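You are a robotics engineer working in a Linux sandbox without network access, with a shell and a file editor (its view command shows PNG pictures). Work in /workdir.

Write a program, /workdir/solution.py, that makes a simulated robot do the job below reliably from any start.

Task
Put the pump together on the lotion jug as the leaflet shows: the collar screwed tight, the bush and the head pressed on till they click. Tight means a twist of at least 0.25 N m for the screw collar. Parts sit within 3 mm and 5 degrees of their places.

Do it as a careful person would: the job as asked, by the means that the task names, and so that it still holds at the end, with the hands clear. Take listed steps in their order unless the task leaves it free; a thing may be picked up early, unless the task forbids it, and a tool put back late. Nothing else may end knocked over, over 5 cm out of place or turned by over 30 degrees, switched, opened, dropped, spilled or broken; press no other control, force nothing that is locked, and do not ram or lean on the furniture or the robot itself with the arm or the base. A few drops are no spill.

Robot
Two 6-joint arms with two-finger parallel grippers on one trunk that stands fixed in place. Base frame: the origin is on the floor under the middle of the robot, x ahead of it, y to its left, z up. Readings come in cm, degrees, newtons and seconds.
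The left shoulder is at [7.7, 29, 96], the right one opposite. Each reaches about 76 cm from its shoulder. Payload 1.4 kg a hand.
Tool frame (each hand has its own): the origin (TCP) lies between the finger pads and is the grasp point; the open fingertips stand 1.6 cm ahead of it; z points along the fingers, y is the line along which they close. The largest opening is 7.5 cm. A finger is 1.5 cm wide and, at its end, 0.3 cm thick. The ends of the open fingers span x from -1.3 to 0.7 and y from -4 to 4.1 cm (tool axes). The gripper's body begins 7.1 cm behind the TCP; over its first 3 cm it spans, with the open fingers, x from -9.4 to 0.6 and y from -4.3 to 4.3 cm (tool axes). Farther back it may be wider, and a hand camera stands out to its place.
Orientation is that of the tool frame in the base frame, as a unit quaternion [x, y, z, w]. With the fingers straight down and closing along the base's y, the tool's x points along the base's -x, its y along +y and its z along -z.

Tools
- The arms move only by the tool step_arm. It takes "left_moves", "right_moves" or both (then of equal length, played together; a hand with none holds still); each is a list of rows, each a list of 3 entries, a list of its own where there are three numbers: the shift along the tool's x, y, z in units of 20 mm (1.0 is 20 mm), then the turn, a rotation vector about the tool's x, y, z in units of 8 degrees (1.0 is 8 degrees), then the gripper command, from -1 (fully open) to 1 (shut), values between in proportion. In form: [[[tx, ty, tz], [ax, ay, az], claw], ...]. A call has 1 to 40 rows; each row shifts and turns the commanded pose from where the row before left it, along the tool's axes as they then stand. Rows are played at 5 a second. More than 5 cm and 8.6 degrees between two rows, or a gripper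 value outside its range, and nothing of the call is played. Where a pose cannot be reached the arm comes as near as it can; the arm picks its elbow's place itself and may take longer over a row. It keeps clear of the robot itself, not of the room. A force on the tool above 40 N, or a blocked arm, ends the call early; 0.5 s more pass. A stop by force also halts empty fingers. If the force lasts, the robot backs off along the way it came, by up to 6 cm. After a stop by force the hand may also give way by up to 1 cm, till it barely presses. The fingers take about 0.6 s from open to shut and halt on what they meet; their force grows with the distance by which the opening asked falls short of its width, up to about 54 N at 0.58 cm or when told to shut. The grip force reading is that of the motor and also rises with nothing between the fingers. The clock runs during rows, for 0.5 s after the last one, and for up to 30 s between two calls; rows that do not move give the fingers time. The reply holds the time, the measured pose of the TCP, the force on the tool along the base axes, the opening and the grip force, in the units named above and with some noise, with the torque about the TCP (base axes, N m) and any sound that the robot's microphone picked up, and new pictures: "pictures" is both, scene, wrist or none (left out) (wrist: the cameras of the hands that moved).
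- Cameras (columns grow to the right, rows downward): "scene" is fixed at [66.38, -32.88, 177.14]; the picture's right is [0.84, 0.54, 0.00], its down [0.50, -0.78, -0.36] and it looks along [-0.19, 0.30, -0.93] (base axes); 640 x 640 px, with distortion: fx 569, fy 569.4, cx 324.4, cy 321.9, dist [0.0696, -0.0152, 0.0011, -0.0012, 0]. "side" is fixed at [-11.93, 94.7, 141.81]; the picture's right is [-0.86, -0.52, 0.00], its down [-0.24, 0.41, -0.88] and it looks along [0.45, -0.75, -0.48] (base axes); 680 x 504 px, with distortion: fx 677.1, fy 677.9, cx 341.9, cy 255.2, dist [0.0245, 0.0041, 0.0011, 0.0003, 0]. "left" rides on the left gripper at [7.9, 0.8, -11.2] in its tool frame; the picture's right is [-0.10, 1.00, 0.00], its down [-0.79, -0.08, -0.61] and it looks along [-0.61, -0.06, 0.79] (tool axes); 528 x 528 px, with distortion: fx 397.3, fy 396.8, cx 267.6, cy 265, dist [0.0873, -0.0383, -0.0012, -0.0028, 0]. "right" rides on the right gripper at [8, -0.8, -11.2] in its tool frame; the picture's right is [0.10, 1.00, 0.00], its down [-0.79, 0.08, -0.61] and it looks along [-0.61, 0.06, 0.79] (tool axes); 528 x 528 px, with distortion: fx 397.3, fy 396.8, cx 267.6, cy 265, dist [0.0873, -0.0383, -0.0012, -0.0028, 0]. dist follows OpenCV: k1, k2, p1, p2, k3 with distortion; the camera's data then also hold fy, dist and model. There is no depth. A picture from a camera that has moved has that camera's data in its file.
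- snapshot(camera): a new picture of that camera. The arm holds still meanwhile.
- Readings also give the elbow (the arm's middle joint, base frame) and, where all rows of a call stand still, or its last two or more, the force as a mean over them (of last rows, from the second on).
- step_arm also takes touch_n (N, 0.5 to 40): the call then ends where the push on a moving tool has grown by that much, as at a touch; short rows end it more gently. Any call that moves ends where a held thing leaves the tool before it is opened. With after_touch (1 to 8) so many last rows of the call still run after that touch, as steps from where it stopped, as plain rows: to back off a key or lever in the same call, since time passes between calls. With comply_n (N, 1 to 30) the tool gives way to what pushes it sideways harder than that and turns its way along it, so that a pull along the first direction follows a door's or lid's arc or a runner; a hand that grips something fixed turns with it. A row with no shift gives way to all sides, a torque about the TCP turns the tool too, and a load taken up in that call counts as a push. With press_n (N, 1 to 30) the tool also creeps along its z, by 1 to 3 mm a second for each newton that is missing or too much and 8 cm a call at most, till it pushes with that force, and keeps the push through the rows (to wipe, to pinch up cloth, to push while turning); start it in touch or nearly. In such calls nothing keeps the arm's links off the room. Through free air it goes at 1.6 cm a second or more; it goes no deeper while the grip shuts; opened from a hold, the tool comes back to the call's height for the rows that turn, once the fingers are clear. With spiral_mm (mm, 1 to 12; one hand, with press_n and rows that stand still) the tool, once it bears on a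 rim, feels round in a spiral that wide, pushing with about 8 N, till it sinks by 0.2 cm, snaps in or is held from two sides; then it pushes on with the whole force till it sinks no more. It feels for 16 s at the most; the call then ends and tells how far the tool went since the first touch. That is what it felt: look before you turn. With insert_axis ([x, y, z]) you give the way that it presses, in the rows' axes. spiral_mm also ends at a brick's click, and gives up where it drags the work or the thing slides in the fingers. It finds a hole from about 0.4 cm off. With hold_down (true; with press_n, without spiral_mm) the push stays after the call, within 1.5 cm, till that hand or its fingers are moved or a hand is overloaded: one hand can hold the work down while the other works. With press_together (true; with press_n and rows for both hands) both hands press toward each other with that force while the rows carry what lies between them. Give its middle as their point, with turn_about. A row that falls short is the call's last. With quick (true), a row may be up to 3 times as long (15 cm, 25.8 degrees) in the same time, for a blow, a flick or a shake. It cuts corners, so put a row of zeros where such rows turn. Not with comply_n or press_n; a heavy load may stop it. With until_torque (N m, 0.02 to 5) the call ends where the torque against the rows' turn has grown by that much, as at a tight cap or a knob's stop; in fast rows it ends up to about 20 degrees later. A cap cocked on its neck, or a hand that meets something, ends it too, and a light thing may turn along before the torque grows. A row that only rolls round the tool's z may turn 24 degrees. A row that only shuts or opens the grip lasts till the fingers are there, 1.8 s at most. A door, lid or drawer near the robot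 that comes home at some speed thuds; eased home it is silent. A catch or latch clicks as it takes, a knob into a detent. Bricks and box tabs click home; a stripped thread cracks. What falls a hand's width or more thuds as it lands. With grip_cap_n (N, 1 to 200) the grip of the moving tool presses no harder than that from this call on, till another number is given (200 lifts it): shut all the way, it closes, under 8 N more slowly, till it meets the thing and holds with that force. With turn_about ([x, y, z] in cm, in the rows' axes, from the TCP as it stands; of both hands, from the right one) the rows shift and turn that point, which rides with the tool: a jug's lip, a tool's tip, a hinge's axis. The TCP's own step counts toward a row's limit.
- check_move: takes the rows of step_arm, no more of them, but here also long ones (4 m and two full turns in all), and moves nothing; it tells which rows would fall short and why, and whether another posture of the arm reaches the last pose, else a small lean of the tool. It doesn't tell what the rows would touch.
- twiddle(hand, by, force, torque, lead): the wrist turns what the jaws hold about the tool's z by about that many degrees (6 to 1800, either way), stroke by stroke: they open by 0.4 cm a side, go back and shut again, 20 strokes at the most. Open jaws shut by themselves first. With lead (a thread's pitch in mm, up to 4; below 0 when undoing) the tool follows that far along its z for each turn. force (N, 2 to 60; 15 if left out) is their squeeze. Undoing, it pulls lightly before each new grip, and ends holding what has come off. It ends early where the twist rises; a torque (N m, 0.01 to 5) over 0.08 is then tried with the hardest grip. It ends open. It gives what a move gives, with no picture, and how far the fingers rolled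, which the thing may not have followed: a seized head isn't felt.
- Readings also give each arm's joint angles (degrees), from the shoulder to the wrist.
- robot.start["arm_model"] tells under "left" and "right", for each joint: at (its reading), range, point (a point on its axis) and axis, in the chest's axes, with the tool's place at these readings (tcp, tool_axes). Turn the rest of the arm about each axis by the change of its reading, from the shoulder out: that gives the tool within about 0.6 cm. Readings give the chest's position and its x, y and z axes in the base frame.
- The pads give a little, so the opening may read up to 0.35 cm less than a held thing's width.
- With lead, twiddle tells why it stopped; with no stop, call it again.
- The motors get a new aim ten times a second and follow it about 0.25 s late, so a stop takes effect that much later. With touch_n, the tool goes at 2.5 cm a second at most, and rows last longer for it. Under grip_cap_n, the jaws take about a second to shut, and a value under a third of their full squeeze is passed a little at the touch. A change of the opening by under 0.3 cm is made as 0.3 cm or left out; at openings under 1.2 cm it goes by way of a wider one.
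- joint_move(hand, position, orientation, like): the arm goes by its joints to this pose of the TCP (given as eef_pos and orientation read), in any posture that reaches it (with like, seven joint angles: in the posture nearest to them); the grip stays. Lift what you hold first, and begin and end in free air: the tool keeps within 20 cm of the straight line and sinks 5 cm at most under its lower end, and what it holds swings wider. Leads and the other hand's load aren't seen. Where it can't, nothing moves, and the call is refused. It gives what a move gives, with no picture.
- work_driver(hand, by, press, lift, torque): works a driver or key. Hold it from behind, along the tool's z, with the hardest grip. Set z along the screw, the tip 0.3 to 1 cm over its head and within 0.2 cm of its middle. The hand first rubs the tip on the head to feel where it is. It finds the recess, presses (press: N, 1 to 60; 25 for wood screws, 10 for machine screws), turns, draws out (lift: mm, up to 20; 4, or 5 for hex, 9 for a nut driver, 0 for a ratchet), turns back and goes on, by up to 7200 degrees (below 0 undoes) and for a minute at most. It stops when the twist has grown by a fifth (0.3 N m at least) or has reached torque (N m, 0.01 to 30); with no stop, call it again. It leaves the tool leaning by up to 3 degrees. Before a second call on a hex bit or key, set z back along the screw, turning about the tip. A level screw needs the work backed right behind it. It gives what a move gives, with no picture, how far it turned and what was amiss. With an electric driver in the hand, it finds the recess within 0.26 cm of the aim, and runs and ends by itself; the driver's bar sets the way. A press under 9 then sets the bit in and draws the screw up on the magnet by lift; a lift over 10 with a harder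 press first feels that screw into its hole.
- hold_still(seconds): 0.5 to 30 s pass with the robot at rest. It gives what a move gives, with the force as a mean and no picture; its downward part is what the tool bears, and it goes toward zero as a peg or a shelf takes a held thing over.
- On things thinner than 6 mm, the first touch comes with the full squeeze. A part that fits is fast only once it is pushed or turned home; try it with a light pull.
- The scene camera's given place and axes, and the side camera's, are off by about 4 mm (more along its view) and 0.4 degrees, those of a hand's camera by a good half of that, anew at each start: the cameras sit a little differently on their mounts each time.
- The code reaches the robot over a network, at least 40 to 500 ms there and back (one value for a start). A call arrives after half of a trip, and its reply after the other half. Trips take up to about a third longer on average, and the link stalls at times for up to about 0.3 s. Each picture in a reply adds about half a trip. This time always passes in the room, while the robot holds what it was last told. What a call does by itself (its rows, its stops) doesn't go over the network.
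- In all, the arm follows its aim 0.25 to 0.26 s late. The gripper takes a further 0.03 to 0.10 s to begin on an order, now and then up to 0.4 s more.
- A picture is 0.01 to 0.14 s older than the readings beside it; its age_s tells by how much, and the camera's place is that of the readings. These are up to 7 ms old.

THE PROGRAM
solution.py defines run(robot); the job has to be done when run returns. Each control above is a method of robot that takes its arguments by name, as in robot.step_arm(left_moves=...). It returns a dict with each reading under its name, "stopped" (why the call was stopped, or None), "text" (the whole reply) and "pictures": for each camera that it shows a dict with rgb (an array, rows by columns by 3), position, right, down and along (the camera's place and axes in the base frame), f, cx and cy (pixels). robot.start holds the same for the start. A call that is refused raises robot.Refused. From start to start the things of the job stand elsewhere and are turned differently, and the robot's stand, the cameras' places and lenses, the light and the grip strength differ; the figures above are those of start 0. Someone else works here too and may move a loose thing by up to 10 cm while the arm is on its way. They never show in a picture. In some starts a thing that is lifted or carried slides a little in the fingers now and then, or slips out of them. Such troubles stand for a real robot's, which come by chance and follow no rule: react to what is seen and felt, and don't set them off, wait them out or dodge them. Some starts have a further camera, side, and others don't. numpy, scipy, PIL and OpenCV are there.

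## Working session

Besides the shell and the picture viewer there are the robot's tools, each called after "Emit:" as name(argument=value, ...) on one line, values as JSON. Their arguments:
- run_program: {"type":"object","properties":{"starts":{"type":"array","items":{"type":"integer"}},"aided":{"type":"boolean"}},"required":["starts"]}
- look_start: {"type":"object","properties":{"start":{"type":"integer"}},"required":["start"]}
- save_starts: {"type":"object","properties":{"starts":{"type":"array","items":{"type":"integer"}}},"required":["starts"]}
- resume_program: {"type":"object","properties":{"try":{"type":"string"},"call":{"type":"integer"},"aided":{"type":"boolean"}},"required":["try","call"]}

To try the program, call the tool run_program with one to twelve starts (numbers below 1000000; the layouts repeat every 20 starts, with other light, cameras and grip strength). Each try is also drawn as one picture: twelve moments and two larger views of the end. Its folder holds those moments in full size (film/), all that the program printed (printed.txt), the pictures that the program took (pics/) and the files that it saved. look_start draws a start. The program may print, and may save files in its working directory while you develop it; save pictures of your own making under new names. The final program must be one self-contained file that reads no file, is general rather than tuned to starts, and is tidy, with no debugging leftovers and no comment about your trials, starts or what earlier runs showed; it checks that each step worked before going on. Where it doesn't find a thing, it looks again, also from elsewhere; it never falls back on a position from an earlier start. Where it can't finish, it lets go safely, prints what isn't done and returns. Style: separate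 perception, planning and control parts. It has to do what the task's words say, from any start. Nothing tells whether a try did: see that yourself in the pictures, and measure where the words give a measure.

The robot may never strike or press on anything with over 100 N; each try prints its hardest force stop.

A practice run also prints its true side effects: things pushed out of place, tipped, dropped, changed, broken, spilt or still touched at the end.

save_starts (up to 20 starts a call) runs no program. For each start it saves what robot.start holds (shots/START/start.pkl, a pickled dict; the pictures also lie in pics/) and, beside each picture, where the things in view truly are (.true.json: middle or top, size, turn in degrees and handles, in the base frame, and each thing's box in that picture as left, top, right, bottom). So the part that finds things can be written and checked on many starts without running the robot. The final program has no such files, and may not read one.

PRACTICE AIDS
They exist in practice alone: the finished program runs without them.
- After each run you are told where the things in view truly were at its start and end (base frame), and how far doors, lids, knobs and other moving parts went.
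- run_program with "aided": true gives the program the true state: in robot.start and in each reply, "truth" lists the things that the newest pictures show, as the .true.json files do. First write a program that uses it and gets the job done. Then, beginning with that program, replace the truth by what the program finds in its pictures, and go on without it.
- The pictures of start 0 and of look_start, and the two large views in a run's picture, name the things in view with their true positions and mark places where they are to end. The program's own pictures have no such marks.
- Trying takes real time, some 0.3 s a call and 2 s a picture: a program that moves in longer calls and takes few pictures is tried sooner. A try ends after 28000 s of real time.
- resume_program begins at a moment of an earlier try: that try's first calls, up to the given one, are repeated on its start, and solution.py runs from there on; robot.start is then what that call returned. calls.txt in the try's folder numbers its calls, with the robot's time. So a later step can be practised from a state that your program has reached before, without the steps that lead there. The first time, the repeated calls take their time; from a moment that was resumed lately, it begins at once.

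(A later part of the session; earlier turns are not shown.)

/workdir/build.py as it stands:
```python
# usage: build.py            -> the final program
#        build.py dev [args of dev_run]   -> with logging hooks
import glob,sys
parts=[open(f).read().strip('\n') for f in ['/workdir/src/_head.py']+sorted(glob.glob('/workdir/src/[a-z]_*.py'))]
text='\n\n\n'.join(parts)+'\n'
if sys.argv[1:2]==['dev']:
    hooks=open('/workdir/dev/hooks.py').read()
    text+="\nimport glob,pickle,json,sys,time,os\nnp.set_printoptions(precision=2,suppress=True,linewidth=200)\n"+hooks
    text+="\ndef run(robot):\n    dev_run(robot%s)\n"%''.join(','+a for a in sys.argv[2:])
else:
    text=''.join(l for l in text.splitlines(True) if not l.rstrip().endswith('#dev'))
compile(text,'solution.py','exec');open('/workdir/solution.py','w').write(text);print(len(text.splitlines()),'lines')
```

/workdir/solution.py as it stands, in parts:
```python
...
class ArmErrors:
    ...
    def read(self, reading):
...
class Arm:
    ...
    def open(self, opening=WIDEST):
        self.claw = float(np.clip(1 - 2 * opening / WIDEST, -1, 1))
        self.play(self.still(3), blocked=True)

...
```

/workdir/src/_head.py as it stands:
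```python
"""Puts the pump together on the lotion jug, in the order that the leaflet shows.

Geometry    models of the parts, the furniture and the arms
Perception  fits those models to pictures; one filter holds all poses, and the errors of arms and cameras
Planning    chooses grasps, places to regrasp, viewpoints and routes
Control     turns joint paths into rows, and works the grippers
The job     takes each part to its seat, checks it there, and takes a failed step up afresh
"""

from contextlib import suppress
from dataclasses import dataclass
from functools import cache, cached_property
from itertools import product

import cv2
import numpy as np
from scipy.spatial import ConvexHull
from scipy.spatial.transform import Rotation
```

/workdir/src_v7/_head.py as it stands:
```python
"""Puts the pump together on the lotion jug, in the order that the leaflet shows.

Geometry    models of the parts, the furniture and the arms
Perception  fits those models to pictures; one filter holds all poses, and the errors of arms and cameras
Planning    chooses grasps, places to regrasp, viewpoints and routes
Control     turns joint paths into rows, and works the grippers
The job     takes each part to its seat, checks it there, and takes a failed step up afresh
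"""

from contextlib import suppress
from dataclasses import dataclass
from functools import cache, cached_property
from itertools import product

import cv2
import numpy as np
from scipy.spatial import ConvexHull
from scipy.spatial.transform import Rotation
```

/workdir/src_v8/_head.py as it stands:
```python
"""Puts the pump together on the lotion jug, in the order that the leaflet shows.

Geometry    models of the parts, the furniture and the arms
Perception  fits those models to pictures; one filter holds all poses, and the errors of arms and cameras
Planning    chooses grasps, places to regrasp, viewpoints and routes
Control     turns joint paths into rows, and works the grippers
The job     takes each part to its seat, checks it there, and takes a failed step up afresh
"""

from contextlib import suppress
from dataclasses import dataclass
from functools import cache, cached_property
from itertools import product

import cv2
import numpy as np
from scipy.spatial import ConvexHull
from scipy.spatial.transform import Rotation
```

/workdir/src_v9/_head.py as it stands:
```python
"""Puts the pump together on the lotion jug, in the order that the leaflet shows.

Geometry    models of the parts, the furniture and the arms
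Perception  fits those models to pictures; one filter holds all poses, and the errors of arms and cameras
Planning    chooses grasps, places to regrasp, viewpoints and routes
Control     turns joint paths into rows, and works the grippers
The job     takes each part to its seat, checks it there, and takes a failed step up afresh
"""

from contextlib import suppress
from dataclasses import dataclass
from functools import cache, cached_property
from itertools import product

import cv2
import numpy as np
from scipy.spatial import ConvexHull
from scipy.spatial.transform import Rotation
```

```bash
cd /workdir && python build.py && cat > /tmp/dead.py <<'E'
import ast,re,collections
src=open('/workdir/solution.py').read();t=ast.parse(src)
words=collections.Counter(re.findall(r'[A-Za-z_]\w*',src))
for n in ast.walk(t):
    if isinstance(n,(ast.FunctionDef,ast.ClassDef)) and words[n.name]<2 and not n.name.startswith('__'): print('unused def',n.name)
    if isinstance(n,ast.FunctionDef):
        st={x.id for x in ast.walk(n) if isinstance(x,ast.Name) and isinstance(x.ctx,ast.Store)}|{a.arg for a in n.args.args}
        ld={x.id for x in ast.walk(n) if isinstance(x,ast.Name) and isinstance(x.ctx,ast.Load)}
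        u=st-ld-{'_','self','cls'}
        if u: print('unused local',n.name,u)
for n in t.body:
    if isinstance(n,ast.Assign):
        for x in ast.walk(n.targets[0]):
            if isinstance(x,ast.Name) and words[x.id]<2: print('unused const',x.id)
st={x.attr for x in ast.walk(t) if isinstance(x,ast.Attribute) and isinstance(x.ctx,ast.Store)};ld={x.attr for x in ast.walk(t) if isinstance(x,ast.Attribute) and isinstance(x.ctx,ast.Load)}
print('unused attr',st-ld)
E
python /tmp/dead.py; awk 'length>120' solution.py; grep -n -i '#.*\(trial\|start [0-9]\|run [0-9]\|earlier\|tuned\)' solution.py; grep -n 'open(' solution.py | grep -v 'arm.open\|self.open\|def open'; cat src/a_geometry.py src/c_kinematics.py
```

```text
2879 lines
unused def run
unused local edges {'spacing'}
unused attr set()
# ======================================================================================
# Geometry: frames and solids (lengths in cm, angles in radians unless named otherwise)
# ======================================================================================

UP = np.array([0.0, 0.0, 1.0])
DEG = np.pi / 180


def unit(v):
    v = np.asarray(v, float)
    return v / np.maximum(np.linalg.norm(v, axis=-1, keepdims=True), 1e-12)


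def size(v):
    return float(np.linalg.norm(v))


def skew(v):
    return np.array([[0, -v[2], v[1]], [v[2], 0, -v[0]], [-v[1], v[0], 0.0]])


def rot(vector):
    return cv2.Rodrigues(np.asarray(vector, float))[0]


def rot_vector(R):
    return Rotation.from_matrix(R[:3, :3]).as_rotvec()


def rot_between(a, b):
    """The smallest rotation that takes direction a to direction b."""
    a, b = unit(a), unit(b)
    axis = np.cross(a, b)
    if np.linalg.norm(axis) < 1e-9:
        axis = np.cross(a, [0.6, 0.8, 0.01])
    return rot(unit(axis) * angle_between(a, b))


def angle_between(a, b):
    return float(np.arccos(np.clip(unit(a) @ unit(b), -1, 1)))


def wrap(angle):
    return (angle + np.pi) % (2 * np.pi) - np.pi


def heading(v):
    return float(np.arctan2(v[1], v[0]))


def turn_onto(axis, a, b):
    """The angle about an axis that brings a nearest to b."""
    flat = np.sum(a * b, -1) - np.sum(a * axis, -1) * np.sum(b * axis, -1)
    return np.arctan2(np.sum(np.cross(a, b) * axis, -1), flat)


def turns(axis, angles):
    """A stack of rotations about one axis."""
    cross, angles = skew(axis), np.asarray(angles)[..., None, None]
    return np.eye(3) + np.sin(angles) * cross + (1 - np.cos(angles)) * (cross @ cross)


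def frame(p=(0, 0, 0), R=None):
    T = np.eye(4)
    T[:3, 3] = p
    if R is not None:
        T[:3, :3] = R
    return T


def spin(angle, axis=UP):
    return frame(R=rot(np.asarray(axis) * angle))


def inv(T):
    return frame(-T[:3, :3].T @ T[:3, 3], T[:3, :3].T)


def apply(T, points):
    return np.asarray(points) @ T[:3, :3].T + T[:3, 3]


def nudge(T, step):
    """T shifted by step[:3] and turned by step[3:] about its own origin, in its parent's axes."""
    return frame(T[:3, 3] + step[:3], rot(step[3:]) @ T[:3, :3])


def gap(A, B):
    """The step that nudges A onto B."""
    return np.r_[B[:3, 3] - A[:3, 3], rot_vector(B[:3, :3] @ A[:3, :3].T)]


def carry(origin, point):
    """The matrix that turns a step about one origin into the same step about another point."""
    matrix = np.eye(6)
    matrix[:3, 3:] = -skew(np.subtract(point, origin))
    return matrix


def both(T):
    """The matrix that takes a step from T's axes to its parent's."""
    matrix = np.zeros((6, 6))
    matrix[:3, :3] = matrix[3:, 3:] = T[:3, :3]
    return matrix


def spread(shift, turn_degrees):
    """A covariance of steps, from standard deviations for all axes or for each."""
    return np.diag(np.r_[np.broadcast_to(shift, 3), np.broadcast_to(turn_degrees, 3) * DEG] ** 2)


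def restated(covariance, T):
    """A covariance in T's axes, restated in its parent's."""
    return both(T) @ covariance @ both(T).T


def along(a, b, spacing):
    """Shares of the way from a to b, about a spacing apart."""
    n = max(1, int(round(np.linalg.norm(np.subtract(b, a)) / spacing)))
    return (np.arange(n) + 0.5) / n


class Lathe:
    """A turned solid, from an anticlockwise (radius, height) profile; a slot may open toward +x."""

    SIDES, CELL, MARGIN = 48, 0.02, 0.6

    def __init__(self, profile, place=None, slot=0.0):
        self.profile = np.array(profile, float)
        self.place = np.eye(4) if place is None else place
        self.back, self.slot = inv(self.place), slot
        r, z = self.profile.T
        self.centre = apply(self.place, [0, 0, (z.min() + z.max()) / 2])
        self.radius = float(np.hypot(r, z - (z.min() + z.max()) / 2).max())
        self.low = np.array([0.0, z.min() - self.MARGIN])
        self.high = np.array([r.max(), z.max()]) + self.MARGIN
        self.field = self._distance_field()
        self.angles = np.linspace(slot, 2 * np.pi - slot, self.SIDES + 1)

    def _distance_field(self):
        r, z = (np.arange(a, b + self.CELL, self.CELL) for a, b in zip(self.low, self.high))
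        grid = np.stack(np.meshgrid(r + 1e-4, z + 1e-4, indexing="ij"), -1)
        nearest, inside = np.full(grid.shape[:2], np.inf), np.zeros(grid.shape[:2], bool)
        for a, b in zip(self.profile, np.roll(self.profile, -1, 0)):
            if a[0] == b[0] == 0:
                continue
            share = np.clip((grid - a) @ (b - a) / ((b - a) @ (b - a)), 0, 1)
            nearest = np.minimum(nearest, np.linalg.norm(grid - a - share[..., None] * (b - a), axis=-1))
            if a[1] != b[1]:
                across = a[0] + (grid[..., 1] - a[1]) * (b[0] - a[0]) / (b[1] - a[1])
                inside ^= ((a[1] > grid[..., 1]) != (b[1] > grid[..., 1])) & (grid[..., 0] < across)
        return np.where(inside, -nearest, nearest)

    def distance(self, points):
        p = apply(self.back, points)
        r, z = np.hypot(p[..., 0], p[..., 1]), p[..., 2]
        rc, zc = np.minimum(r, self.high[0]), np.clip(z, self.low[1], self.high[1])
        d = self.field[(rc / self.CELL + 0.5).astype(int), ((zc - self.low[1]) / self.CELL + 0.5).astype(int)]
        d = d + np.hypot(r - rc, z - zc)
        if self.slot:
            d = np.maximum(d, p[..., 0] * np.sin(self.slot) - np.abs(p[..., 1]) * np.cos(self.slot))
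        return d

    def blocks(self, points, eye):
        """Which of the points the solid hides from the eye."""
        length = np.linalg.norm(eye - points, axis=1)
        ways = (eye - points) / length[:, None]
        middle = np.sum((self.centre - points) * ways, 1)
        square = self.radius ** 2 - np.sum((self.centre - points) ** 2, 1) + middle ** 2
        half = np.sqrt(np.maximum(square, 0))
        first, last = np.maximum(middle - half, 0), np.minimum(middle + half, length)
        hidden = np.zeros(len(points), bool)
        live = np.flatnonzero(first < last)
        at = first[live]
        while len(live):
            d = self.distance(points[live] + ways[live] * at[:, None])
            hidden[live[d < -0.025]] = True
            at = at + np.maximum(d, 0.07)
            go_on = (d >= -0.025) & (at < last[live])
            live, at = live[go_on], at[go_on]
        return hidden

    def _turned(self, rz, angles):
        return np.column_stack([rz[0] * np.cos(angles), rz[0] * np.sin(angles), np.full(len(angles), rz[1])])

    def _sides(self):
        ends = np.roll(self.profile, -1, 0)
        return self.profile, ends, unit((ends - self.profile) @ [[0, -1], [1, 0]])

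    def edges(self, spacing):
        """Rows of point, tangent and the two normals that meet there."""
        starts, ends, normals = self._sides()
        rows, half = [], (self.angles[1] - self.angles[0]) / 2
        for i, (a, b, n) in enumerate(zip(starts, ends, normals)):
            if a[0] > 0:
                span = self.angles[-1] - self.angles[0]
                t = self.angles[0] + span * along(0, span * a[0], spacing)
                rows.append([self._turned(a, t), self._turned((1, 0), t + np.pi / 2),
                             self._turned(normals[i - 1], t), self._turned(n, t)])
            if abs(n[0]) < 0.05 or a[0] == b[0] == 0:
                continue
            t = self.angles if self.slot else self.angles[1:]
            before, after = self._turned(n, t - half), self._turned(n, t + half)
            if self.slot:
                before[0], after[-1] = self._turned((1, 0), t[[0, -1]] + [-np.pi / 2, np.pi / 2])
            for share in along(a, b, spacing):
                rows.append([self._turned(a + share * (b - a), t), self._turned(unit(b - a), t), before, after])
        rows = np.concatenate([np.stack(row, 1) for row in rows]) @ self.place[:3, :3].T
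        rows[:, 0] += self.place[:3, 3]
        return rows

    def skin(self, spacing):
        """Rows of surface point and normal."""
        rows, span = [], self.angles[-1] - self.angles[0]
        for a, b, n in zip(*self._sides()):
            for share in along(a, b, spacing) if a[0] + b[0] > 0 else []:
                rz = a + share * (b - a)
                t = self.angles[0] + span * along(0, span * rz[0], spacing)
                rows.append(np.stack([self._turned(rz, t), self._turned(n, t)], 1))
        rows = np.concatenate(rows) @ self.place[:3, :3].T
        rows[:, 0] += self.place[:3, 3]
        return rows

    def corners(self):
        return apply(self.place, np.concatenate([self._turned(rz, self.angles[::2]) for rz in self.profile]))


class Coil(Lathe):
    """A spring: a cylinder to the touch, a thin wire to the eye."""

    def __init__(self, radius, length, wire, coils, end_coils):
        r, z = radius + wire / 2, (length + wire) / 2
        super().__init__([(0, -z), (r, -z), (r, z), (0, z)])
        t = np.linspace(0, coils, 640)
        height = np.interp(t, [0, end_coils, coils - end_coils, coils], np.array([-1, -0.975, 0.975, 1]) * length / 2)
        self.wire = np.column_stack([radius * np.cos(2 * np.pi * t), radius * np.sin(2 * np.pi * t), height])

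    def edges(self, spacing):
        outward = unit(self.wire * [1, 1, 0])
        return np.stack([self.wire, unit(np.gradient(self.wire, axis=0)), outward, -outward], 1)


class Hull:
    """The convex solid spanned by some points."""

    def __init__(self, points):
        self.hull = ConvexHull(np.array(points, float))
        self.planes = np.unique(self.hull.equations.round(5), axis=0)
        self.centre = (self.hull.min_bound + self.hull.max_bound) / 2
        self.radius = float(np.linalg.norm(self.hull.points - self.centre, axis=1).max())

    def distance(self, points):
        return (points @ self.planes[:, :3].T + self.planes[:, 3]).max(-1)

    def blocks(self, points, eye):
        here = points @ self.planes[:, :3].T + self.planes[:, 3] + 0.02
        there = self.planes[:, :3] @ eye + self.planes[:, 3] + 0.02
        cut = here / np.where(np.abs(here - there) < 1e-9, 1e-9, here - there)
        enter, leave = np.where(here > 0, cut, 0).max(1), np.where(there > 0, cut, 1).min(1)
        return (enter < leave) & ~((here > 0) & (there > 0)).any(1)

    def edges(self, spacing):
        rows, normals = [], self.hull.equations[:, :3]
        for i, (corners, others) in enumerate(zip(self.hull.simplices, self.hull.neighbors)):
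            for k, j in enumerate(others):
                if j > i and normals[i] @ normals[j] < 0.99999:
                    a, b = self.hull.points[np.delete(corners, k)]
                    rows += [[a + s * (b - a), unit(b - a), normals[i], normals[j]] for s in along(a, b, spacing)]
        return np.array(rows)

    def skin(self, spacing):
        rows, random = [], np.random.default_rng(0)
        for corners, plane in zip(self.hull.points[self.hull.simplices], self.hull.equations):
            area = np.linalg.norm(np.cross(corners[1] - corners[0], corners[2] - corners[0])) / 2
            count = int(area / spacing ** 2 + random.random())
            rows += [[p, plane[:3]] for p in random.dirichlet([1, 1, 1], count) @ corners]
        return np.array(rows).reshape(-1, 2, 3)

    def corners(self):
        return self.hull.points[self.hull.vertices]


def box(xs, ys, zs):
    return Hull([(x, y, z) for x in xs for y in ys for z in zs])


def rod(radius, a, b):
    length = np.linalg.norm(np.subtract(b, a))
    return Lathe([(0, 0), (radius, 0), (radius, length), (0, length)], frame(a, rot_between(UP, np.subtract(b, a))))


def sphere(radius):
    t = np.linspace(0, np.pi, 25)
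    return Lathe(np.column_stack([np.sin(t).round(9), -np.cos(t)]) * radius)


class Shape:
    """A union of solids, with its edges and its skin sampled."""

    def __init__(self, solids, spacing=0.12, skin_spacing=0.3):
        self.solids, self.spacing, self.see_through = solids, spacing, isinstance(solids[0], Coil)
        self.edges = np.concatenate([self._outside(solid, solid.edges(spacing)) for solid in solids])
        self.creased = np.sum(self.edges[:, 2] * self.edges[:, 3], 1) < np.cos(28 * DEG)
        self.skin = np.concatenate([self._outside(solid, solid.skin(skin_spacing)) for solid in solids])
        self.corners = np.concatenate([solid.corners() for solid in solids])
        self.centre = (self.corners.min(0) + self.corners.max(0)) / 2
        self.radius = float(np.linalg.norm(self.corners - self.centre, axis=1).max())

    def _outside(self, owner, rows):
        for solid in self.solids:
            if solid is not owner:
                rows = rows[solid.distance(rows[:, 0]) > -0.03]
        return rows

    def distance(self, points):
        return np.min([solid.distance(points) for solid in self.solids], axis=0)

    def blocks(self, points, eye):
        hidden = np.zeros(len(points), bool)
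        ways = points - eye
        for solid in self.solids:
            share = np.clip(ways @ (solid.centre - eye) / np.sum(ways ** 2, 1), 0, 1)
            near = ~hidden & (np.linalg.norm(eye + share[:, None] * ways - solid.centre, axis=1) < solid.radius)
            if near.any():
                hidden[near] = solid.blocks(points[near], eye)
        return hidden

    def outline(self, eye):
        """The edges that face the eye as a rim or a crease, and which of them are rims."""
        to_eye = eye - self.edges[:, 0]
        first, second = (np.einsum("ij,ij->i", to_eye, self.edges[:, k]) > 0 for k in (2, 3))
        rim = first != second
        chosen = np.flatnonzero(rim | (first & self.creased))
        return chosen, rim[chosen]
# ======================================================================================
# Geometry: the arms
# ======================================================================================

HANDS = ("left", "right")
JOINTS = [0, 1, 3, 4, 5, 6]
ACROSS = np.array([0.0, 1.0, 0.0])
TIGHTEST_ELBOW = 156 * DEG      # beyond this the wrist comes too near the shoulder
FARTHEST_ACROSS = 71 * DEG      # beyond this the arm comes too near the trunk
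CAMERA_PLACE = np.array([8.0, 0.0, -11.2, 1.0])
SHOULDER_GAP = 10.0             # how far the hand's camera has to keep from the upright through the shoulder
ROOM_PER_CM = 4.5 * DEG         # what spare reach is worth, against a joint's spare travel


def other(hand):
    return HANDS[hand == "left"]


def tool_pose(reply, hand):
    return frame(reply[hand + "_eef_pos"], Rotation.from_quat(reply[hand + "_orientation"]).as_matrix())


def pointing(azimuth, lean):
    """The tool's frame with the fingers down, swung toward the azimuth by the lean."""
    return spin(azimuth) @ spin(-lean, ACROSS) @ np.diag([-1.0, 1, -1, 1])


class Chain:
    """An arm's kinematics as its motors know them: a yaw, three pitches, a sway and a roll."""

    def __init__(self, model, chest):
        self.zero = np.array(model["at"])[JOINTS] * DEG
        self.limits = np.array(model["range"])[JOINTS].T * DEG
        self.limits[1, [0, 2]] = np.minimum(self.limits[1, [0, 2]], [FARTHEST_ACROSS, TIGHTEST_ELBOW])
        self.points = apply(chest, np.array(model["point"])[JOINTS])
        self.axes = unit(np.array(model["axis"])[JOINTS]) @ chest[:3, :3].T
        self.tool = chest @ frame(model["tcp"], Rotation.from_matrix(np.array(model["tool_axes"]).T).as_matrix())
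        self.base = self.points[0]
        self.cross = np.array([skew(axis) for axis in self.axes])
        self.cross2 = self.cross @ self.cross
        self.plane = frame(self.base, rot(UP * turn_onto(UP, ACROSS, self.axes[1])))
        reach = np.linalg.lstsq(self.axes[4:].T * [1, -1], self.points[5] - self.points[4], rcond=None)[0]
        self.wrist = self.points[4] + reach[0] * self.axes[4]

    def links(self, q):
        """The tool's pose, and a point on and the direction of each joint's axis."""
        angle = (q - self.zero)[:, None, None]
        steps = np.tile(np.eye(4), (6, 1, 1))
        steps[:, :3, :3] += np.sin(angle) * self.cross + (1 - np.cos(angle)) * self.cross2
        steps[:, :3, 3] = self.points - np.einsum("nij,nj->ni", steps[:, :3, :3], self.points)
        for i in range(1, 6):
            steps[i] = steps[i - 1] @ steps[i]
        rotations = steps[:, :3, :3]
        return (steps[5] @ self.tool, np.einsum("nij,nj->ni", rotations, self.points) + steps[:, :3, 3],
                np.einsum("nij,nj->ni", rotations, self.axes))

    def pose(self, q):
        return self.links(q)[0]

    def jacobian(self, q):
        pose, points, axes = self.links(q)
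        return np.hstack([np.cross(axes, pose[:3, 3] - points), axes]).T

    def solve(self, poses, offsets=0.0):
        """Joint angles for one pose or a stack of them, and the angle left to the nearest limit."""
        moved = inv(self.plane) @ poses @ inv(self.tool)
        wrist = moved[..., :3, :3] @ self.wrist + moved[..., :3, 3]
        yaw = np.arctan2(wrist[..., 1], wrist[..., 0])
        turned = turns(UP, -yaw) @ moved[..., :3, :3] @ self.plane[:3, :3]
        sway_axis, roll_axis = self.axes[4:] @ self.plane[:3, :3]
        aim = turned @ roll_axis
        sway = np.arcsin(np.clip(aim[..., 1], -1, 1)) - np.arcsin(roll_axis[1])
        sway = sway * np.sign(np.cross(sway_axis, roll_axis)[1])
        pitch = turn_onto(ACROSS, turns(sway_axis, sway) @ roll_axis, aim)
        rest = turns(sway_axis, -sway) @ turns(ACROSS, -pitch) @ turned
        roll = turn_onto(roll_axis, sway_axis, rest @ sway_axis)

        spots = apply(inv(self.plane), [*self.points[1:4], self.wrist]) @ [1, 0, -1j]
        upper, fore, last = np.diff(spots)
        span = np.hypot(wrist[..., 0], wrist[..., 1]) - 1j * wrist[..., 2] - spots[0] - last * np.exp(1j * pitch)
        cosine = (np.abs(span) ** 2 - abs(upper) ** 2 - abs(fore) ** 2) / (2 * abs(upper * fore))
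        bend = np.arccos(np.clip(cosine, -1, 1))
        elbow = bend - np.angle(fore / upper)
        shoulder = np.angle(span / (upper + fore * np.exp(1j * elbow)))
        changes = [yaw * self.axes[0, 2], shoulder, elbow, pitch - shoulder - elbow, sway, roll]
        q = wrap(self.zero + np.stack(changes, -1) - offsets)
        room = np.minimum(q - self.limits[0], self.limits[1] - q).min(-1)
        camera = poses[..., :2, :] @ CAMERA_PLACE - self.base[:2]
        spare = np.minimum(abs(upper) + abs(fore) - np.abs(span) - 0.2, np.linalg.norm(camera, axis=-1) - SHOULDER_GAP)
        return q, np.minimum(room, spare * ROOM_PER_CM)
```

```bash
cd /workdir && rm -rf src_v10 && cp -r src src_v10 && python build.py && cp solution.py solution_final_v10.py; tail -12 solution.py
```

```text
2879 lines

def run(robot):
    cell, left_to_do = Cell(robot), list(PARTS)
    try:
        survey(cell)
        for name in PARTS:
            fit_part(cell, name)
            left_to_do.remove(name)
    except Exception as trouble:        # whatever it is, the hands have to end empty and clear
        print(f"Giving up: {trouble}.")
    stand_down(cell)
    print("Not fitted: " + ", ".join(left_to_do) if left_to_do else "The pump is together.")
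```

Emit:
run_program(starts=[430,432,433,434,435,437,438,439,441,442,448,511])

```text
start 430: the program ran to its end; ended at 949 s after 448 calls; force stops 0; side effects: none; picture: runs/051_start430/film.png
truly, at the start (base frame, cm): neck gasket middle [29.5, 18.5, 75.7], turned -100.0 degrees; pump barrel middle [47.0, 18.6, 76.4], turned 60.0 degrees; steel ball middle [40.5, 24.5, 75.5], turned 129.0 degrees; pump spring middle [43.6, 32.9, 77.0], turned 96.0 degrees; pump piston middle [44.6, 10.3, 78.3], turned 119.0 degrees; blue ball middle [34.5, -34.5, 75.4], turned 44.0 degrees; lock clip middle [34.1, -40.5, 75.8], turned -152.0 degrees; guide bush middle [27.1, -30.8, 75.7], turned -11.0 degrees; screw collar middle [30.8, -48.9, 75.9], turned 134.0 degrees; pump head middle [51.0, -42.9, 76.2], turned 136.0 degrees; lotion jug middle [37.5, -8.0, 80.9], turned -90.0 degrees; jug holder middle [37.5, -8.0, 75.5], turned -90.0 degrees; parts board middle [38.2, -36.9, 75.0], turned -86.0 degrees; parts board middle [37.6, 24.2, 76.1], turned -100.0 degrees; leaflet middle [69.7, -6.0, 87.3], turned -86.0 degrees
truly, at the end (base frame, cm): neck gasket middle [37.6, -8.0, 86.7], turned -63.0 degrees; pump barrel middle [37.6, -8.0, 82.1], turned 29.0 degrees; steel ball middle [37.6, -8.0, 81.2], turned 12.0 degrees; pump spring middle [37.6, -8.0, 83.4], turned 29.0 degrees; pump piston middle [37.6, -8.0, 89.1], turned 97.0 degrees; blue ball middle [37.6, -8.0, 91.8], turned 85.0 degrees; lock clip middle [38.3, -8.1, 90.2], turned -92.0 degrees; guide bush middle [37.6, -8.0, 88.3], turned -12.0 degrees; screw collar middle [37.5, -8.0, 86.3], turned 25.0 degrees; pump head middle [35.7, -7.9, 92.6], turned -92.0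 degrees; parts board middle [38.2, -36.9, 75.0], turned -86.0 degrees; parts board middle [37.6, 24.2, 76.1], turned -100.0 degrees; lotion jug middle [37.5, -8.0, 80.9], turned -93.0 degrees
The pump is together.

start 432: the program ran to its end; ended at 1160 s after 525 calls; force stops 0; side effects: none; picture: runs/051_start432/film.png
truly, at the start (base frame, cm): neck gasket middle [41.2, 11.5, 75.7], turned -96.0 degrees; pump barrel middle [48.2, 20.6, 76.5], turned 64.0 degrees; steel ball middle [50.0, 14.4, 75.5], turned -95.0 degrees; pump spring middle [62.6, 2.4, 75.2], turned -108.0 degrees; pump piston middle [61.4, 28.0, 78.3], turned 124.0 degrees; blue ball middle [35.8, -43.7, 75.4], turned -63.0 degrees; lock clip middle [52.1, -33.4, 75.8], turned 80.0 degrees; guide bush middle [36.0, -26.5, 75.7], turned -35.0 degrees; screw collar middle [47.6, -24.6, 75.9], turned -170.0 degrees; pump head middle [45.3, -42.2, 76.2], turned 156.0 degrees; lotion jug middle [47.5, -8.0, 80.9], turned -90.0 degrees; jug holder middle [47.5, -8.0, 75.5], turned -90.0 degrees; parts board middle [45.8, -36.5, 75.0], turned -93.0 degrees; parts board middle [48.9, 17.8, 76.1], turned -96.0 degrees
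truly, at the end (base frame, cm): neck gasket middle [47.5, -8.0, 86.7], turned -164.0 degrees; pump barrel middle [47.5, -8.0, 82.1], turned -29.0 degrees; steel ball middle [47.5, -8.0, 81.2], turned -151.0 degrees; pump spring middle [47.5, -8.0, 83.4], turned 16.0 degrees; pump piston middle [47.5, -8.0, 89.1], turned 80.0 degrees; blue ball middle [47.5, -8.0, 91.8], turned -41.0 degrees; lock clip middle [48.2, -8.0, 90.2], turned -93.0 degrees; guide bush middle [47.5, -8.0, 88.3], turned -1.0 degrees; screw collar middle [47.5, -8.0, 86.3], turned 20.0 degrees; pump head middle [45.7, -7.9, 92.6], turned -92.0 degrees; parts board middle [45.8, -36.5, 75.0], turned -93.0 degrees; parts board middle [48.9, 17.8, 76.1], turned -96.0 degrees
spring: the spring cannot be made out
spring: the spring cannot be made out
The pump is together.

start 433: the program ran to its end; ended at 1204 s after 501 calls; force stops 0; side effects: none; picture: runs/051_start433/film.png
truly, at the start (base frame, cm): neck gasket middle [38.0, 32.1, 75.7], turned -108.0 degrees; pump barrel middle [51.3, 23.6, 76.5], turned 126.0 degrees; steel ball middle [46.8, 40.8, 75.5], turned -27.0 degrees; pump spring middle [53.1, 42.4, 77.0], turned -161.0 degrees; pump piston middle [44.4, 28.2, 78.3], turned -38.0 degrees; blue ball middle [53.7, -22.7, 75.4], turned 148.0 degrees; lock clip middle [35.7, -25.9, 75.8], turned -159.0 degrees; guide bush middle [45.3, -12.9, 75.7], turned -34.0 degrees; screw collar middle [54.6, -9.9, 75.8], turned 113.0 degrees; pump head middle [44.5, -20.6, 76.2], turned 59.0 degrees; lotion jug middle [42.5, 7.0, 80.9], turned -90.0 degrees; parts board middle [46.8, 36.5, 76.1], turned -108.0 degrees; jug holder middle [42.5, 7.0, 75.5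], turned -90.0 degrees; parts board middle [47.4, -21.8, 75.0], turned -105.0 degrees
truly, at the end (base frame, cm): neck gasket middle [42.6, 7.1, 86.7], turned 130.0 degrees; pump barrel middle [42.5, 7.0, 82.1], turned 14.0 degrees; steel ball middle [42.5, 7.0, 81.2], turned -52.0 degrees; pump spring middle [42.5, 7.0, 83.4], turned 150.0 degrees; pump piston middle [42.6, 7.0, 89.1], turned -74.0 degrees; lock clip middle [43.3, 7.0, 90.2], turned -93.0 degrees; guide bush middle [42.5, 7.0, 88.3], turned -52.0 degrees; screw collar middle [42.5, 7.0, 86.3], turned -79.0 degrees; pump head middle [40.7, 7.1, 92.6], turned -93.0 degrees; parts board middle [46.8, 36.5, 76.1], turned -108.0 degrees; parts board middle [47.4, -21.8, 75.0], turned -105.0 degrees
bush: the bush does not lie as it seemed to
bush: the bush does not line up
The pump is together.

start 434: the program ran to its end; ended at 1104 s after 512 calls; force stops 0; side effects: none; picture: runs/051_start434/film.png
truly, at the start (base frame, cm): neck gasket middle [37.3, 23.1, 75.7], turned -89.0 degrees; pump barrel middle [54.9, 31.6, 76.4], turned 128.0 degrees; steel ball middle [51.9, 19.0, 75.5], turned 115.0 degrees; pump spring middle [33.7, 34.5, 77.0], turned 42.0 degrees; pump piston middle [29.1, 13.0, 77.5], turned -168.0 degrees; blue ball middle [37.9, -27.5, 75.4], turned 165.0 degrees; lock clip middle [25.7, -31.2, 75.0], turned -77.0 degrees; guide bush middle [32.7, -21.3, 75.7], turned 140.0 degrees; screw collar middle [51.8, -26.3, 75.9], turned 121.0 degrees; pump head middle [51.6, -35.5, 76.2], turned 35.0 degrees; lotion jug middle [42.5, -3.0, 80.9], turned -90.0 degrees; parts board middle [44.2, 30.2, 76.1], turned -89.0 degrees; jug holder middle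 [42.5, -3.0, 75.5], turned -90.0 degrees; parts board middle [41.4, -30.8, 75.0], turned -99.0 degrees
truly, at the end (base frame, cm): neck gasket middle [42.4, -3.0, 86.7], turned -47.0 degrees; pump barrel middle [42.4, -3.0, 82.1], turned -3.0 degrees; steel ball middle [42.4, -3.0, 81.2], turned 18.0 degrees; pump spring middle [42.4, -3.0, 83.4], turned -57.0 degrees; pump piston middle [42.5, -3.0, 89.1], turned 149.0 degrees; blue ball middle [42.4, -3.0, 91.8], turned -162.0 degrees; lock clip middle [43.2, -3.0, 90.2], turned -96.0 degrees; guide bush middle [42.4, -3.0, 88.3], turned 168.0 degrees; screw collar middle [42.5, -3.0, 86.3], turned -39.0 degrees; pump head middle [40.6, -2.9, 92.6], turned -92.0 degrees; parts board middle [41.4, -30.8, 75.0], turned -99.0 degrees; parts board middle [44.2, 30.2, 76.1], turned -89.0 degrees
piston: the arm has fallen short of a pose
The pump is together.

start 435: the program ran to its end; ended at 1004 s after 474 calls; force stops 0; side effects: none; picture: runs/051_start435/film.png
truly, at the start (base frame, cm): neck gasket middle [41.7, 18.0, 75.7], turned -94.0 degrees; pump barrel middle [62.6, 29.5, 76.4], turned 122.0 degrees; steel ball middle [59.9, 20.0, 75.5], turned -21.0 degrees; pump spring middle [46.2, 7.2, 76.2], turned -152.0 degrees; pump piston middle [43.3, 28.2, 78.3], turned -73.0 degrees; blue ball middle [51.9, -40.3, 75.4], turned 175.0 degrees; lock clip middle [54.8, -44.7, 75.8], turned 4.0 degrees; guide bush middle [44.0, -23.2, 75.7], turned -1.0 degrees; screw collar middle [56.0, -25.3, 75.9], turned -94.0 degrees; pump head middle [61.5, -45.2, 76.2], turned 18.0 degrees; parts board middle [49.1, 24.6, 76.1], turned -94.0 degrees; parts board middle [53.5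, -33.9, 75.0], turned -94.0 degrees
truly, at the end (base frame, cm): neck gasket middle [47.5, -7.9, 86.7], turned -153.0 degrees; pump barrel middle [47.4, -7.9, 82.1], turned 16.0 degrees; steel ball middle [47.4, -7.9, 81.2], turned -60.0 degrees; pump spring middle [47.5, -7.9, 83.4], turned -170.0 degrees; pump piston middle [47.5, -7.9, 89.1], turned -86.0 degrees; lock clip middle [48.2, -7.9, 90.2], turned -92.0 degrees; guide bush middle [47.4, -7.9, 88.3], turned 15.0 degrees; screw collar middle [47.5, -8.0, 86.3], turned 97.0 degrees; pump head middle [45.6, -7.8, 92.6], turned -93.0 degrees; parts board middle [53.5, -33.9, 75.0], turned -94.0 degrees; parts board middle [49.1, 24.6, 76.1], turned -94.0 degrees
The pump is together.

start 437: the program ran to its end; ended at 968 s after 472 calls; force stops 0; side effects: none; picture: runs/051_start437/film.png
truly, at the start (base frame, cm): neck gasket middle [33.1, 25.3, 75.7], turned -100.0 degrees; pump barrel middle [40.0, 33.8, 76.5], turned -18.0 degrees; steel ball middle [53.0, 17.4, 74.7], turned -32.0 degrees; pump spring middle [30.5, 34.4, 77.0], turned -170.0 degrees; pump piston middle [30.1, 39.7, 78.3], turned 9.0 degrees; blue ball middle [32.6, -35.0, 75.4], turned -111.0 degrees; lock clip middle [33.4, -30.9, 75.8], turned 114.0 degrees; guide bush middle [35.0, -12.0, 75.5], turned 31.0 degrees; screw collar middle [49.5, -19.8, 75.9], turned 18.0 degrees; pump head middle [53.7, -31.2, 76.2], turned -109.0 degrees; lotion jug middle [42.5, 2.0, 80.9], turned -90.0 degrees; jug holder middle [42.5, 2.0, 75.5], turned -90.0 degrees; parts board middle [41.2, 31.0, 76.1], turned -100.0 degrees; parts board middle [41.7, -25.9, 75.0], turned -84.0 degrees
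truly, at the end (base frame, cm): neck gasket middle [42.5, 2.1, 86.7], turned 146.0 degrees; pump barrel middle [42.5, 2.0, 82.1], turned -1.0 degrees; steel ball middle [42.5, 2.0, 81.2], turned -47.0 degrees; pump spring middle [42.4, 2.1, 83.4], turned 78.0 degrees; pump piston middle [42.5, 2.0, 89.1], turned -95.0 degrees; blue ball middle [42.5, 2.0, 91.8], turned -51.0 degrees; lock clip middle [43.3, 2.0, 90.2], turned -93.0 degrees; guide bush middle [42.5, 2.0, 88.3], turned 56.0 degrees; screw collar middle [42.5, 2.0, 86.3], turned -142.0 degrees; pump head middle [40.7, 2.1, 92.6], turned -93.0 degrees; parts board middle [41.2, 31.0, 76.1], turned -100.0 degrees; parts board middle [41.7, -25.9, 75.0], turned -84.0 degrees
barrel: the barrel does not lie as it seemed to
steel ball: the steel ball does not lie as it seemed to
The pump is together.

start 438: the program ran to its end; ended at 1054 s after 505 calls; force stops 0; side effects: none; picture: runs/051_start438/film.png
truly, at the start (base frame, cm): neck gasket middle [45.4, 5.2, 75.7], turned -93.0 degrees; pump barrel middle [50.9, 29.3, 75.8], turned -53.0 degrees; steel ball middle [62.4, 20.6, 75.5], turned 137.0 degrees; pump spring middle [54.1, 12.7, 77.0], turned 165.0 degrees; pump piston middle [42.4, 19.1, 78.3], turned -91.0 degrees; blue ball middle [52.1, -39.2, 75.4], turned -5.0 degrees; lock clip middle [64.4, -49.0, 75.6], turned 111.0 degrees; guide bush middle [41.9, -31.3, 75.7], turned 89.0 degrees; screw collar middle [49.6, -30.8, 75.9], turned 12.0 degrees; pump head middle [46.6, -42.3, 76.2], turned 153.0 degrees; parts board middle [50.3, -40.8, 75.0], turned -85.0 degrees
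truly, at the end (base frame, cm): neck gasket middle [52.5, -13.0, 86.7], turned -161.0 degrees; pump barrel middle [52.5, -13.0, 82.1], turned 156.0 degrees; steel ball middle [52.5, -13.0, 81.2], turned 104.0 degrees; pump spring middle [52.6, -13.0, 83.4], turned 137.0 degrees; pump piston middle [52.6, -13.0, 89.1], turned -122.0 degrees; blue ball middle [52.6, -13.0, 91.8], turned -1.0 degrees; lock clip middle [53.3, -13.0, 90.2], turned -94.0 degrees; guide bush middle [52.5, -13.0, 88.3], turned 88.0 degrees; screw collar middle [52.5, -13.0, 86.3], turned -159.0 degrees; pump head middle [50.7, -12.9, 92.6], turned -92.0 degrees; parts board middle [50.3, -40.8, 75.0], turned -85.0 degrees
bush: stopped in row 8 (right hand): the held thing left the tool; the commanded pose is now the measured one
bush: stopped in row 6 (right hand): the held thing left the tool; the commanded pose is now the measured one
clip: the clip does not lie as it seemed to
The pump is together.

start 439: the program ran to its end; ended at 841 s after 343 calls; force stops 0; side effects: pump inlet on the floor; picture: runs/051_start439/film.png
truly, at the start (base frame, cm): neck gasket middle [44.4, 7.6, 75.7], turned -99.0 degrees; pump barrel middle [60.7, 5.0, 76.5], turned -43.0 degrees; steel ball middle [65.7, 24.8, 74.7], turned 11.0 degrees; pump spring middle [49.3, 12.7, 77.0], turned -65.0 degrees; pump piston middle [44.3, 19.8, 78.3], turned 106.0 degrees; blue ball middle [41.7, -49.2, 75.4], turned 26.0 degrees; lock clip middle [49.3, -46.1, 75.8], turned -100.0 degrees; guide bush middle [63.5, -28.7, 75.7], turned -14.0 degrees; screw collar middle [45.7, -31.4, 75.9], turned 84.0 degrees; pump head middle [60.1, -50.7, 76.2], turned -127.0 degrees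; parts board middle [51.8, -41.0, 75.0], turned -89.0 degrees
truly, at the end (base frame, cm): pump barrel middle [52.5, -12.9, 82.2], turned -108.0 degrees; pump spring middle [49.2, 12.8, 77.0], turned -64.0 degrees; pump piston middle [44.1, 19.8, 78.3], turned 106.0 degrees; blue ball middle [41.7, -49.2, 75.4], turned 26.0 degrees; lock clip middle [53.3, -37.8, 75.8], turned -90.0 degrees; guide bush middle [63.5, -28.7, 75.7], turned -14.0 degrees; screw collar middle [45.7, -31.4, 75.9], turned 84.0 degrees; pump head middle [60.1, -50.7, 76.2], turned -127.0 degrees; parts board middle [51.8, -41.0, 75.0], turned -89.0 degrees; lotion jug middle [52.5, -13.0, 80.9], turned -90.0 degrees
barrel: stopped in row 3 (left hand): the held thing left the tool; the commanded pose is now the measured one
steel ball: the steel ball does not lie as it seemed to
steel ball: the fingers did not shut on the steel ball
steel ball: the steel ball is not where it was
steel ball: the steel ball is not where it was
steel ball: the steel ball cannot be made out
steel ball: the steel ball is not where it was
steel ball: the steel ball cannot be made out
steel ball: the steel ball does not lie as it seemed to
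steel ball: the steel ball does not lie as it seemed to
steel ball: the steel ball cannot be made out
steel ball: the steel ball does not lie as it seemed to
steel ball: the steel ball cannot be made out
steel ball: the steel ball cannot be made out
steel ball: the steel ball is not where it was
steel ball: the steel ball is not where it was
steel ball: the steel ball cannot be made out
steel ball: the steel ball cannot be made out
steel ball: the steel ball is not where it was
Giving up: the steel ball would not go into place.
Not fitted: steel ball, spring, piston, bush, collar, blue ball, clip, head

start 441: the program ran to its end; ended at 971 s after 489 calls; force stops 0; side effects: none; picture: runs/051_start441/film.png
truly, at the start (base frame, cm): neck gasket middle [45.5, 12.4, 75.7], turned -81.0 degrees; pump barrel middle [38.0, 27.2, 76.5], turned 72.0 degrees; steel ball middle [51.3, 31.7, 75.5], turned -58.0 degrees; pump spring middle [58.5, 29.9, 77.0], turned 47.0 degrees; pump piston middle [51.4, 8.1, 78.3], turned 15.0 degrees; blue ball middle [56.3, -46.8, 75.4], turned -99.0 degrees; lock clip middle [55.4, -37.9, 75.8], turned 166.0 degrees; guide bush middle [56.7, -30.4, 75.7], turned 63.0 degrees; screw collar middle [62.0, -24.9, 75.8], turned -103.0 degrees; pump head middle [45.5, -39.9, 76.2], turned 84.0 degrees; parts board middle [57.1, -37.4, 75.0], turned -104.0 degrees; parts board middle [51.3, 20.4, 76.1], turned -81.0 degrees
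truly, at the end (base frame, cm): neck gasket middle [52.5, -8.0, 86.7], turned -46.0 degrees; pump barrel middle [52.5, -7.9, 82.1], turned 44.0 degrees; steel ball middle [52.5, -7.9, 81.2], turned -30.0 degrees; pump spring middle [52.4, -7.9, 83.4], turned 7.0 degrees; pump piston middle [52.5, -7.9, 89.1], turned 3.0 degrees; blue ball middle [52.6, -7.9, 91.8], turned -48.0 degrees; lock clip middle [53.3, -8.0, 90.2], turned -91.0 degrees; guide bush middle [52.5, -7.9, 88.3], turned 92.0 degrees; screw collar middle [52.5, -8.0, 86.3], turned 57.0 degrees; pump head middle [50.7, -7.8, 92.6], turned -92.0 degrees; parts board middle [57.1, -37.4, 75.0], turned -104.0 degrees; parts board middle [51.3, 20.4, 76.1], turned -81.0 degrees
The pump is together.

start 442: the program ran to its end; ended at 1131 s after 537 calls; force stops 0; side effects: none; picture: runs/051_start442/film.png
truly, at the start (base frame, cm): neck gasket middle [28.4, 20.1, 75.7], turned -94.0 degrees; pump barrel middle [49.9, 37.2, 76.4], turned 31.0 degrees; steel ball middle [31.1, 30.6, 75.5], turned -147.0 degrees; pump spring middle [48.3, 28.7, 77.0], turned 16.0 degrees; pump piston middle [37.7, 27.1, 78.3], turned -4.0 degrees; blue ball middle [32.8, -26.8, 75.4], turned 0.0 degrees; lock clip middle [35.5, -32.3, 75.8], turned 159.0 degrees; guide bush middle [36.9, -11.2, 75.6], turned 178.0 degrees; screw collar middle [29.3, -18.8, 75.9], turned 73.0 degrees; pump head middle [44.2, -31.2, 76.2], turned 54.0 degrees; lotion jug middle [37.5, 2.0, 80.9], turned -90.0 degrees; jug holder middle [37.5, 2.0, 75.5], turned -90.0 degrees; parts board middle [35.9, 26.6, 76.1], turned -94.0 degrees; parts board middle [37.4, -26.0, 75.0], turned -97.0 degrees
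truly, at the end (base frame, cm): neck gasket middle [37.5, 2.0, 86.7], turned -28.0 degrees; pump barrel middle [37.5, 2.0, 82.1], turned -5.0 degrees; steel ball middle [37.5, 2.0, 81.2], turned -141.0 degrees; pump spring middle [37.5, 2.0, 83.4], turned 12.0 degrees; pump piston middle [37.5, 2.0, 89.1], turned -51.0 degrees; blue ball middle [37.5, 2.1, 91.8], turned 21.0 degrees; lock clip middle [38.2, 1.9, 90.2], turned -96.0 degrees; guide bush middle [37.5, 2.0, 88.3], turned 174.0 degrees; screw collar middle [37.5, 2.0, 86.3], turned -48.0 degrees; pump head middle [35.6, 2.1, 92.6], turned -92.0 degrees; parts board middle [35.9, 26.6, 76.1], turned -94.0 degrees; parts board middle [37.4, -26.0, 75.0], turned -97.0 degrees
steel ball: the steel ball is not where it was
spring: the spring does not lie as it seemed to
The pump is together.

start 448: the program ran to its end; ended at 1030 s after 507 calls; force stops 0; side effects: none; picture: runs/051_start448/film.png
truly, at the start (base frame, cm): neck gasket middle [44.9, 20.8, 75.7], turned -86.0 degrees; pump barrel middle [76.9, 30.4, 75.7], turned 159.0 degrees; steel ball middle [62.5, 22.9, 75.5], turned -8.0 degrees; pump spring middle [49.6, 28.0, 77.0], turned -166.0 degrees; pump piston middle [40.5, 35.2, 78.3], turned 40.0 degrees; blue ball middle [41.4, -39.3, 75.4], turned -84.0 degrees; lock clip middle [50.3, -30.3, 75.8], turned -150.0 degrees; guide bush middle [40.0, -34.5, 75.7], turned -76.0 degrees; screw collar middle [40.6, -26.2, 75.8], turned -41.0 degrees; pump head middle [68.5, -35.4, 75.3], turned 114.0 degrees; parts board middle [52.2, -35.6, 75.0], turned -104.0 degrees; parts board middle [51.4, 28.2, 76.1], turned -86.0 degrees
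truly, at the end (base frame, cm): neck gasket middle [52.5, -2.9, 86.7], turned -42.0 degrees; pump barrel middle [52.4, -2.9, 82.1], turned 67.0 degrees; steel ball middle [52.4, -2.9, 81.2], turned -108.0 degrees; pump spring middle [52.4, -2.9, 83.4], turned 164.0 degrees; pump piston middle [52.4, -2.9, 89.1], turned 35.0 degrees; blue ball middle [52.4, -2.9, 91.8], turned -28.0 degrees; lock clip middle [53.2, -3.0, 90.2], turned -93.0 degrees; guide bush middle [52.4, -2.9, 88.3], turned -71.0 degrees; screw collar middle [52.5, -3.0, 86.3], turned -149.0 degrees; pump head middle [50.6, -2.8, 92.6], turned -93.0 degrees; parts board middle [52.2, -35.6, 75.0], turned -104.0 degrees; parts board middle [51.4, 28.2, 76.1], turned -86.0 degrees
The pump is together.

start 511: the program ran to its end; ended at 1434 s after 649 calls; force stops 0; side effects: none; picture: runs/051_start511/film.png
truly, at the start (base frame, cm): neck gasket middle [47.3, 19.1, 75.7], turned -85.0 degrees; pump barrel middle [64.9, 14.9, 76.4], turned -143.0 degrees; steel ball middle [53.7, 12.7, 74.7], turned 162.0 degrees; pump spring middle [37.5, 32.3, 75.2], turned -74.0 degrees; pump piston middle [43.7, 32.2, 78.3], turned 109.0 degrees; blue ball middle [62.8, -39.5, 75.4], turned 171.0 degrees; lock clip middle [66.5, -34.4, 75.3], turned -7.0 degrees; guide bush middle [41.8, -17.9, 75.3], turned -86.0 degrees; screw collar middle [38.5, -39.6, 75.7], turned -4.0 degrees; pump head middle [53.1, -37.2, 76.2], turned 19.0 degrees; lotion jug middle [52.5, -3.0, 80.9], turned -90.0 degrees; jug holder middle [52.5, -3.0, 75.5], turned -90.0 degrees; parts board middle [52.5, -32.0, 75.0], turned -90.0 degrees; parts board middle [53.7, 26.6, 76.1], turned -85.0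 degrees
truly, at the end (base frame, cm): neck gasket middle [52.5, -3.0, 86.7], turned -15.0 degrees; pump barrel middle [52.5, -3.0, 82.1], turned 19.0 degrees; steel ball middle [52.5, -3.0, 81.2], turned -167.0 degrees; pump spring middle [52.5, -3.1, 83.4], turned 93.0 degrees; pump piston middle [52.5, -3.0, 89.1], turned 83.0 degrees; blue ball middle [52.6, -3.0, 91.8], turned -147.0 degrees; lock clip middle [53.3, -3.1, 90.2], turned -95.0 degrees; guide bush middle [52.5, -3.0, 88.3], turned -166.0 degrees; screw collar middle [52.5, -3.0, 86.3], turned -79.0 degrees; pump head middle [50.7, -3.0, 92.6], turned -92.0 degrees; parts board middle [52.5, -32.0, 75.0], turned -90.0 degrees; parts board middle [53.7, 26.6, 76.1], turned -85.0 degrees
bush: a pose is out of reach
collar: the collar does not lie as it seemed to
collar: the collar does not lie as it seemed to
collar: the collar does not lie as it seemed to
collar: the collar does not lie as it seemed to
collar: the collar is not where it was
clip: the clip does not lie as it seemed to
clip: the clip does not sit right
The pump is together.
```

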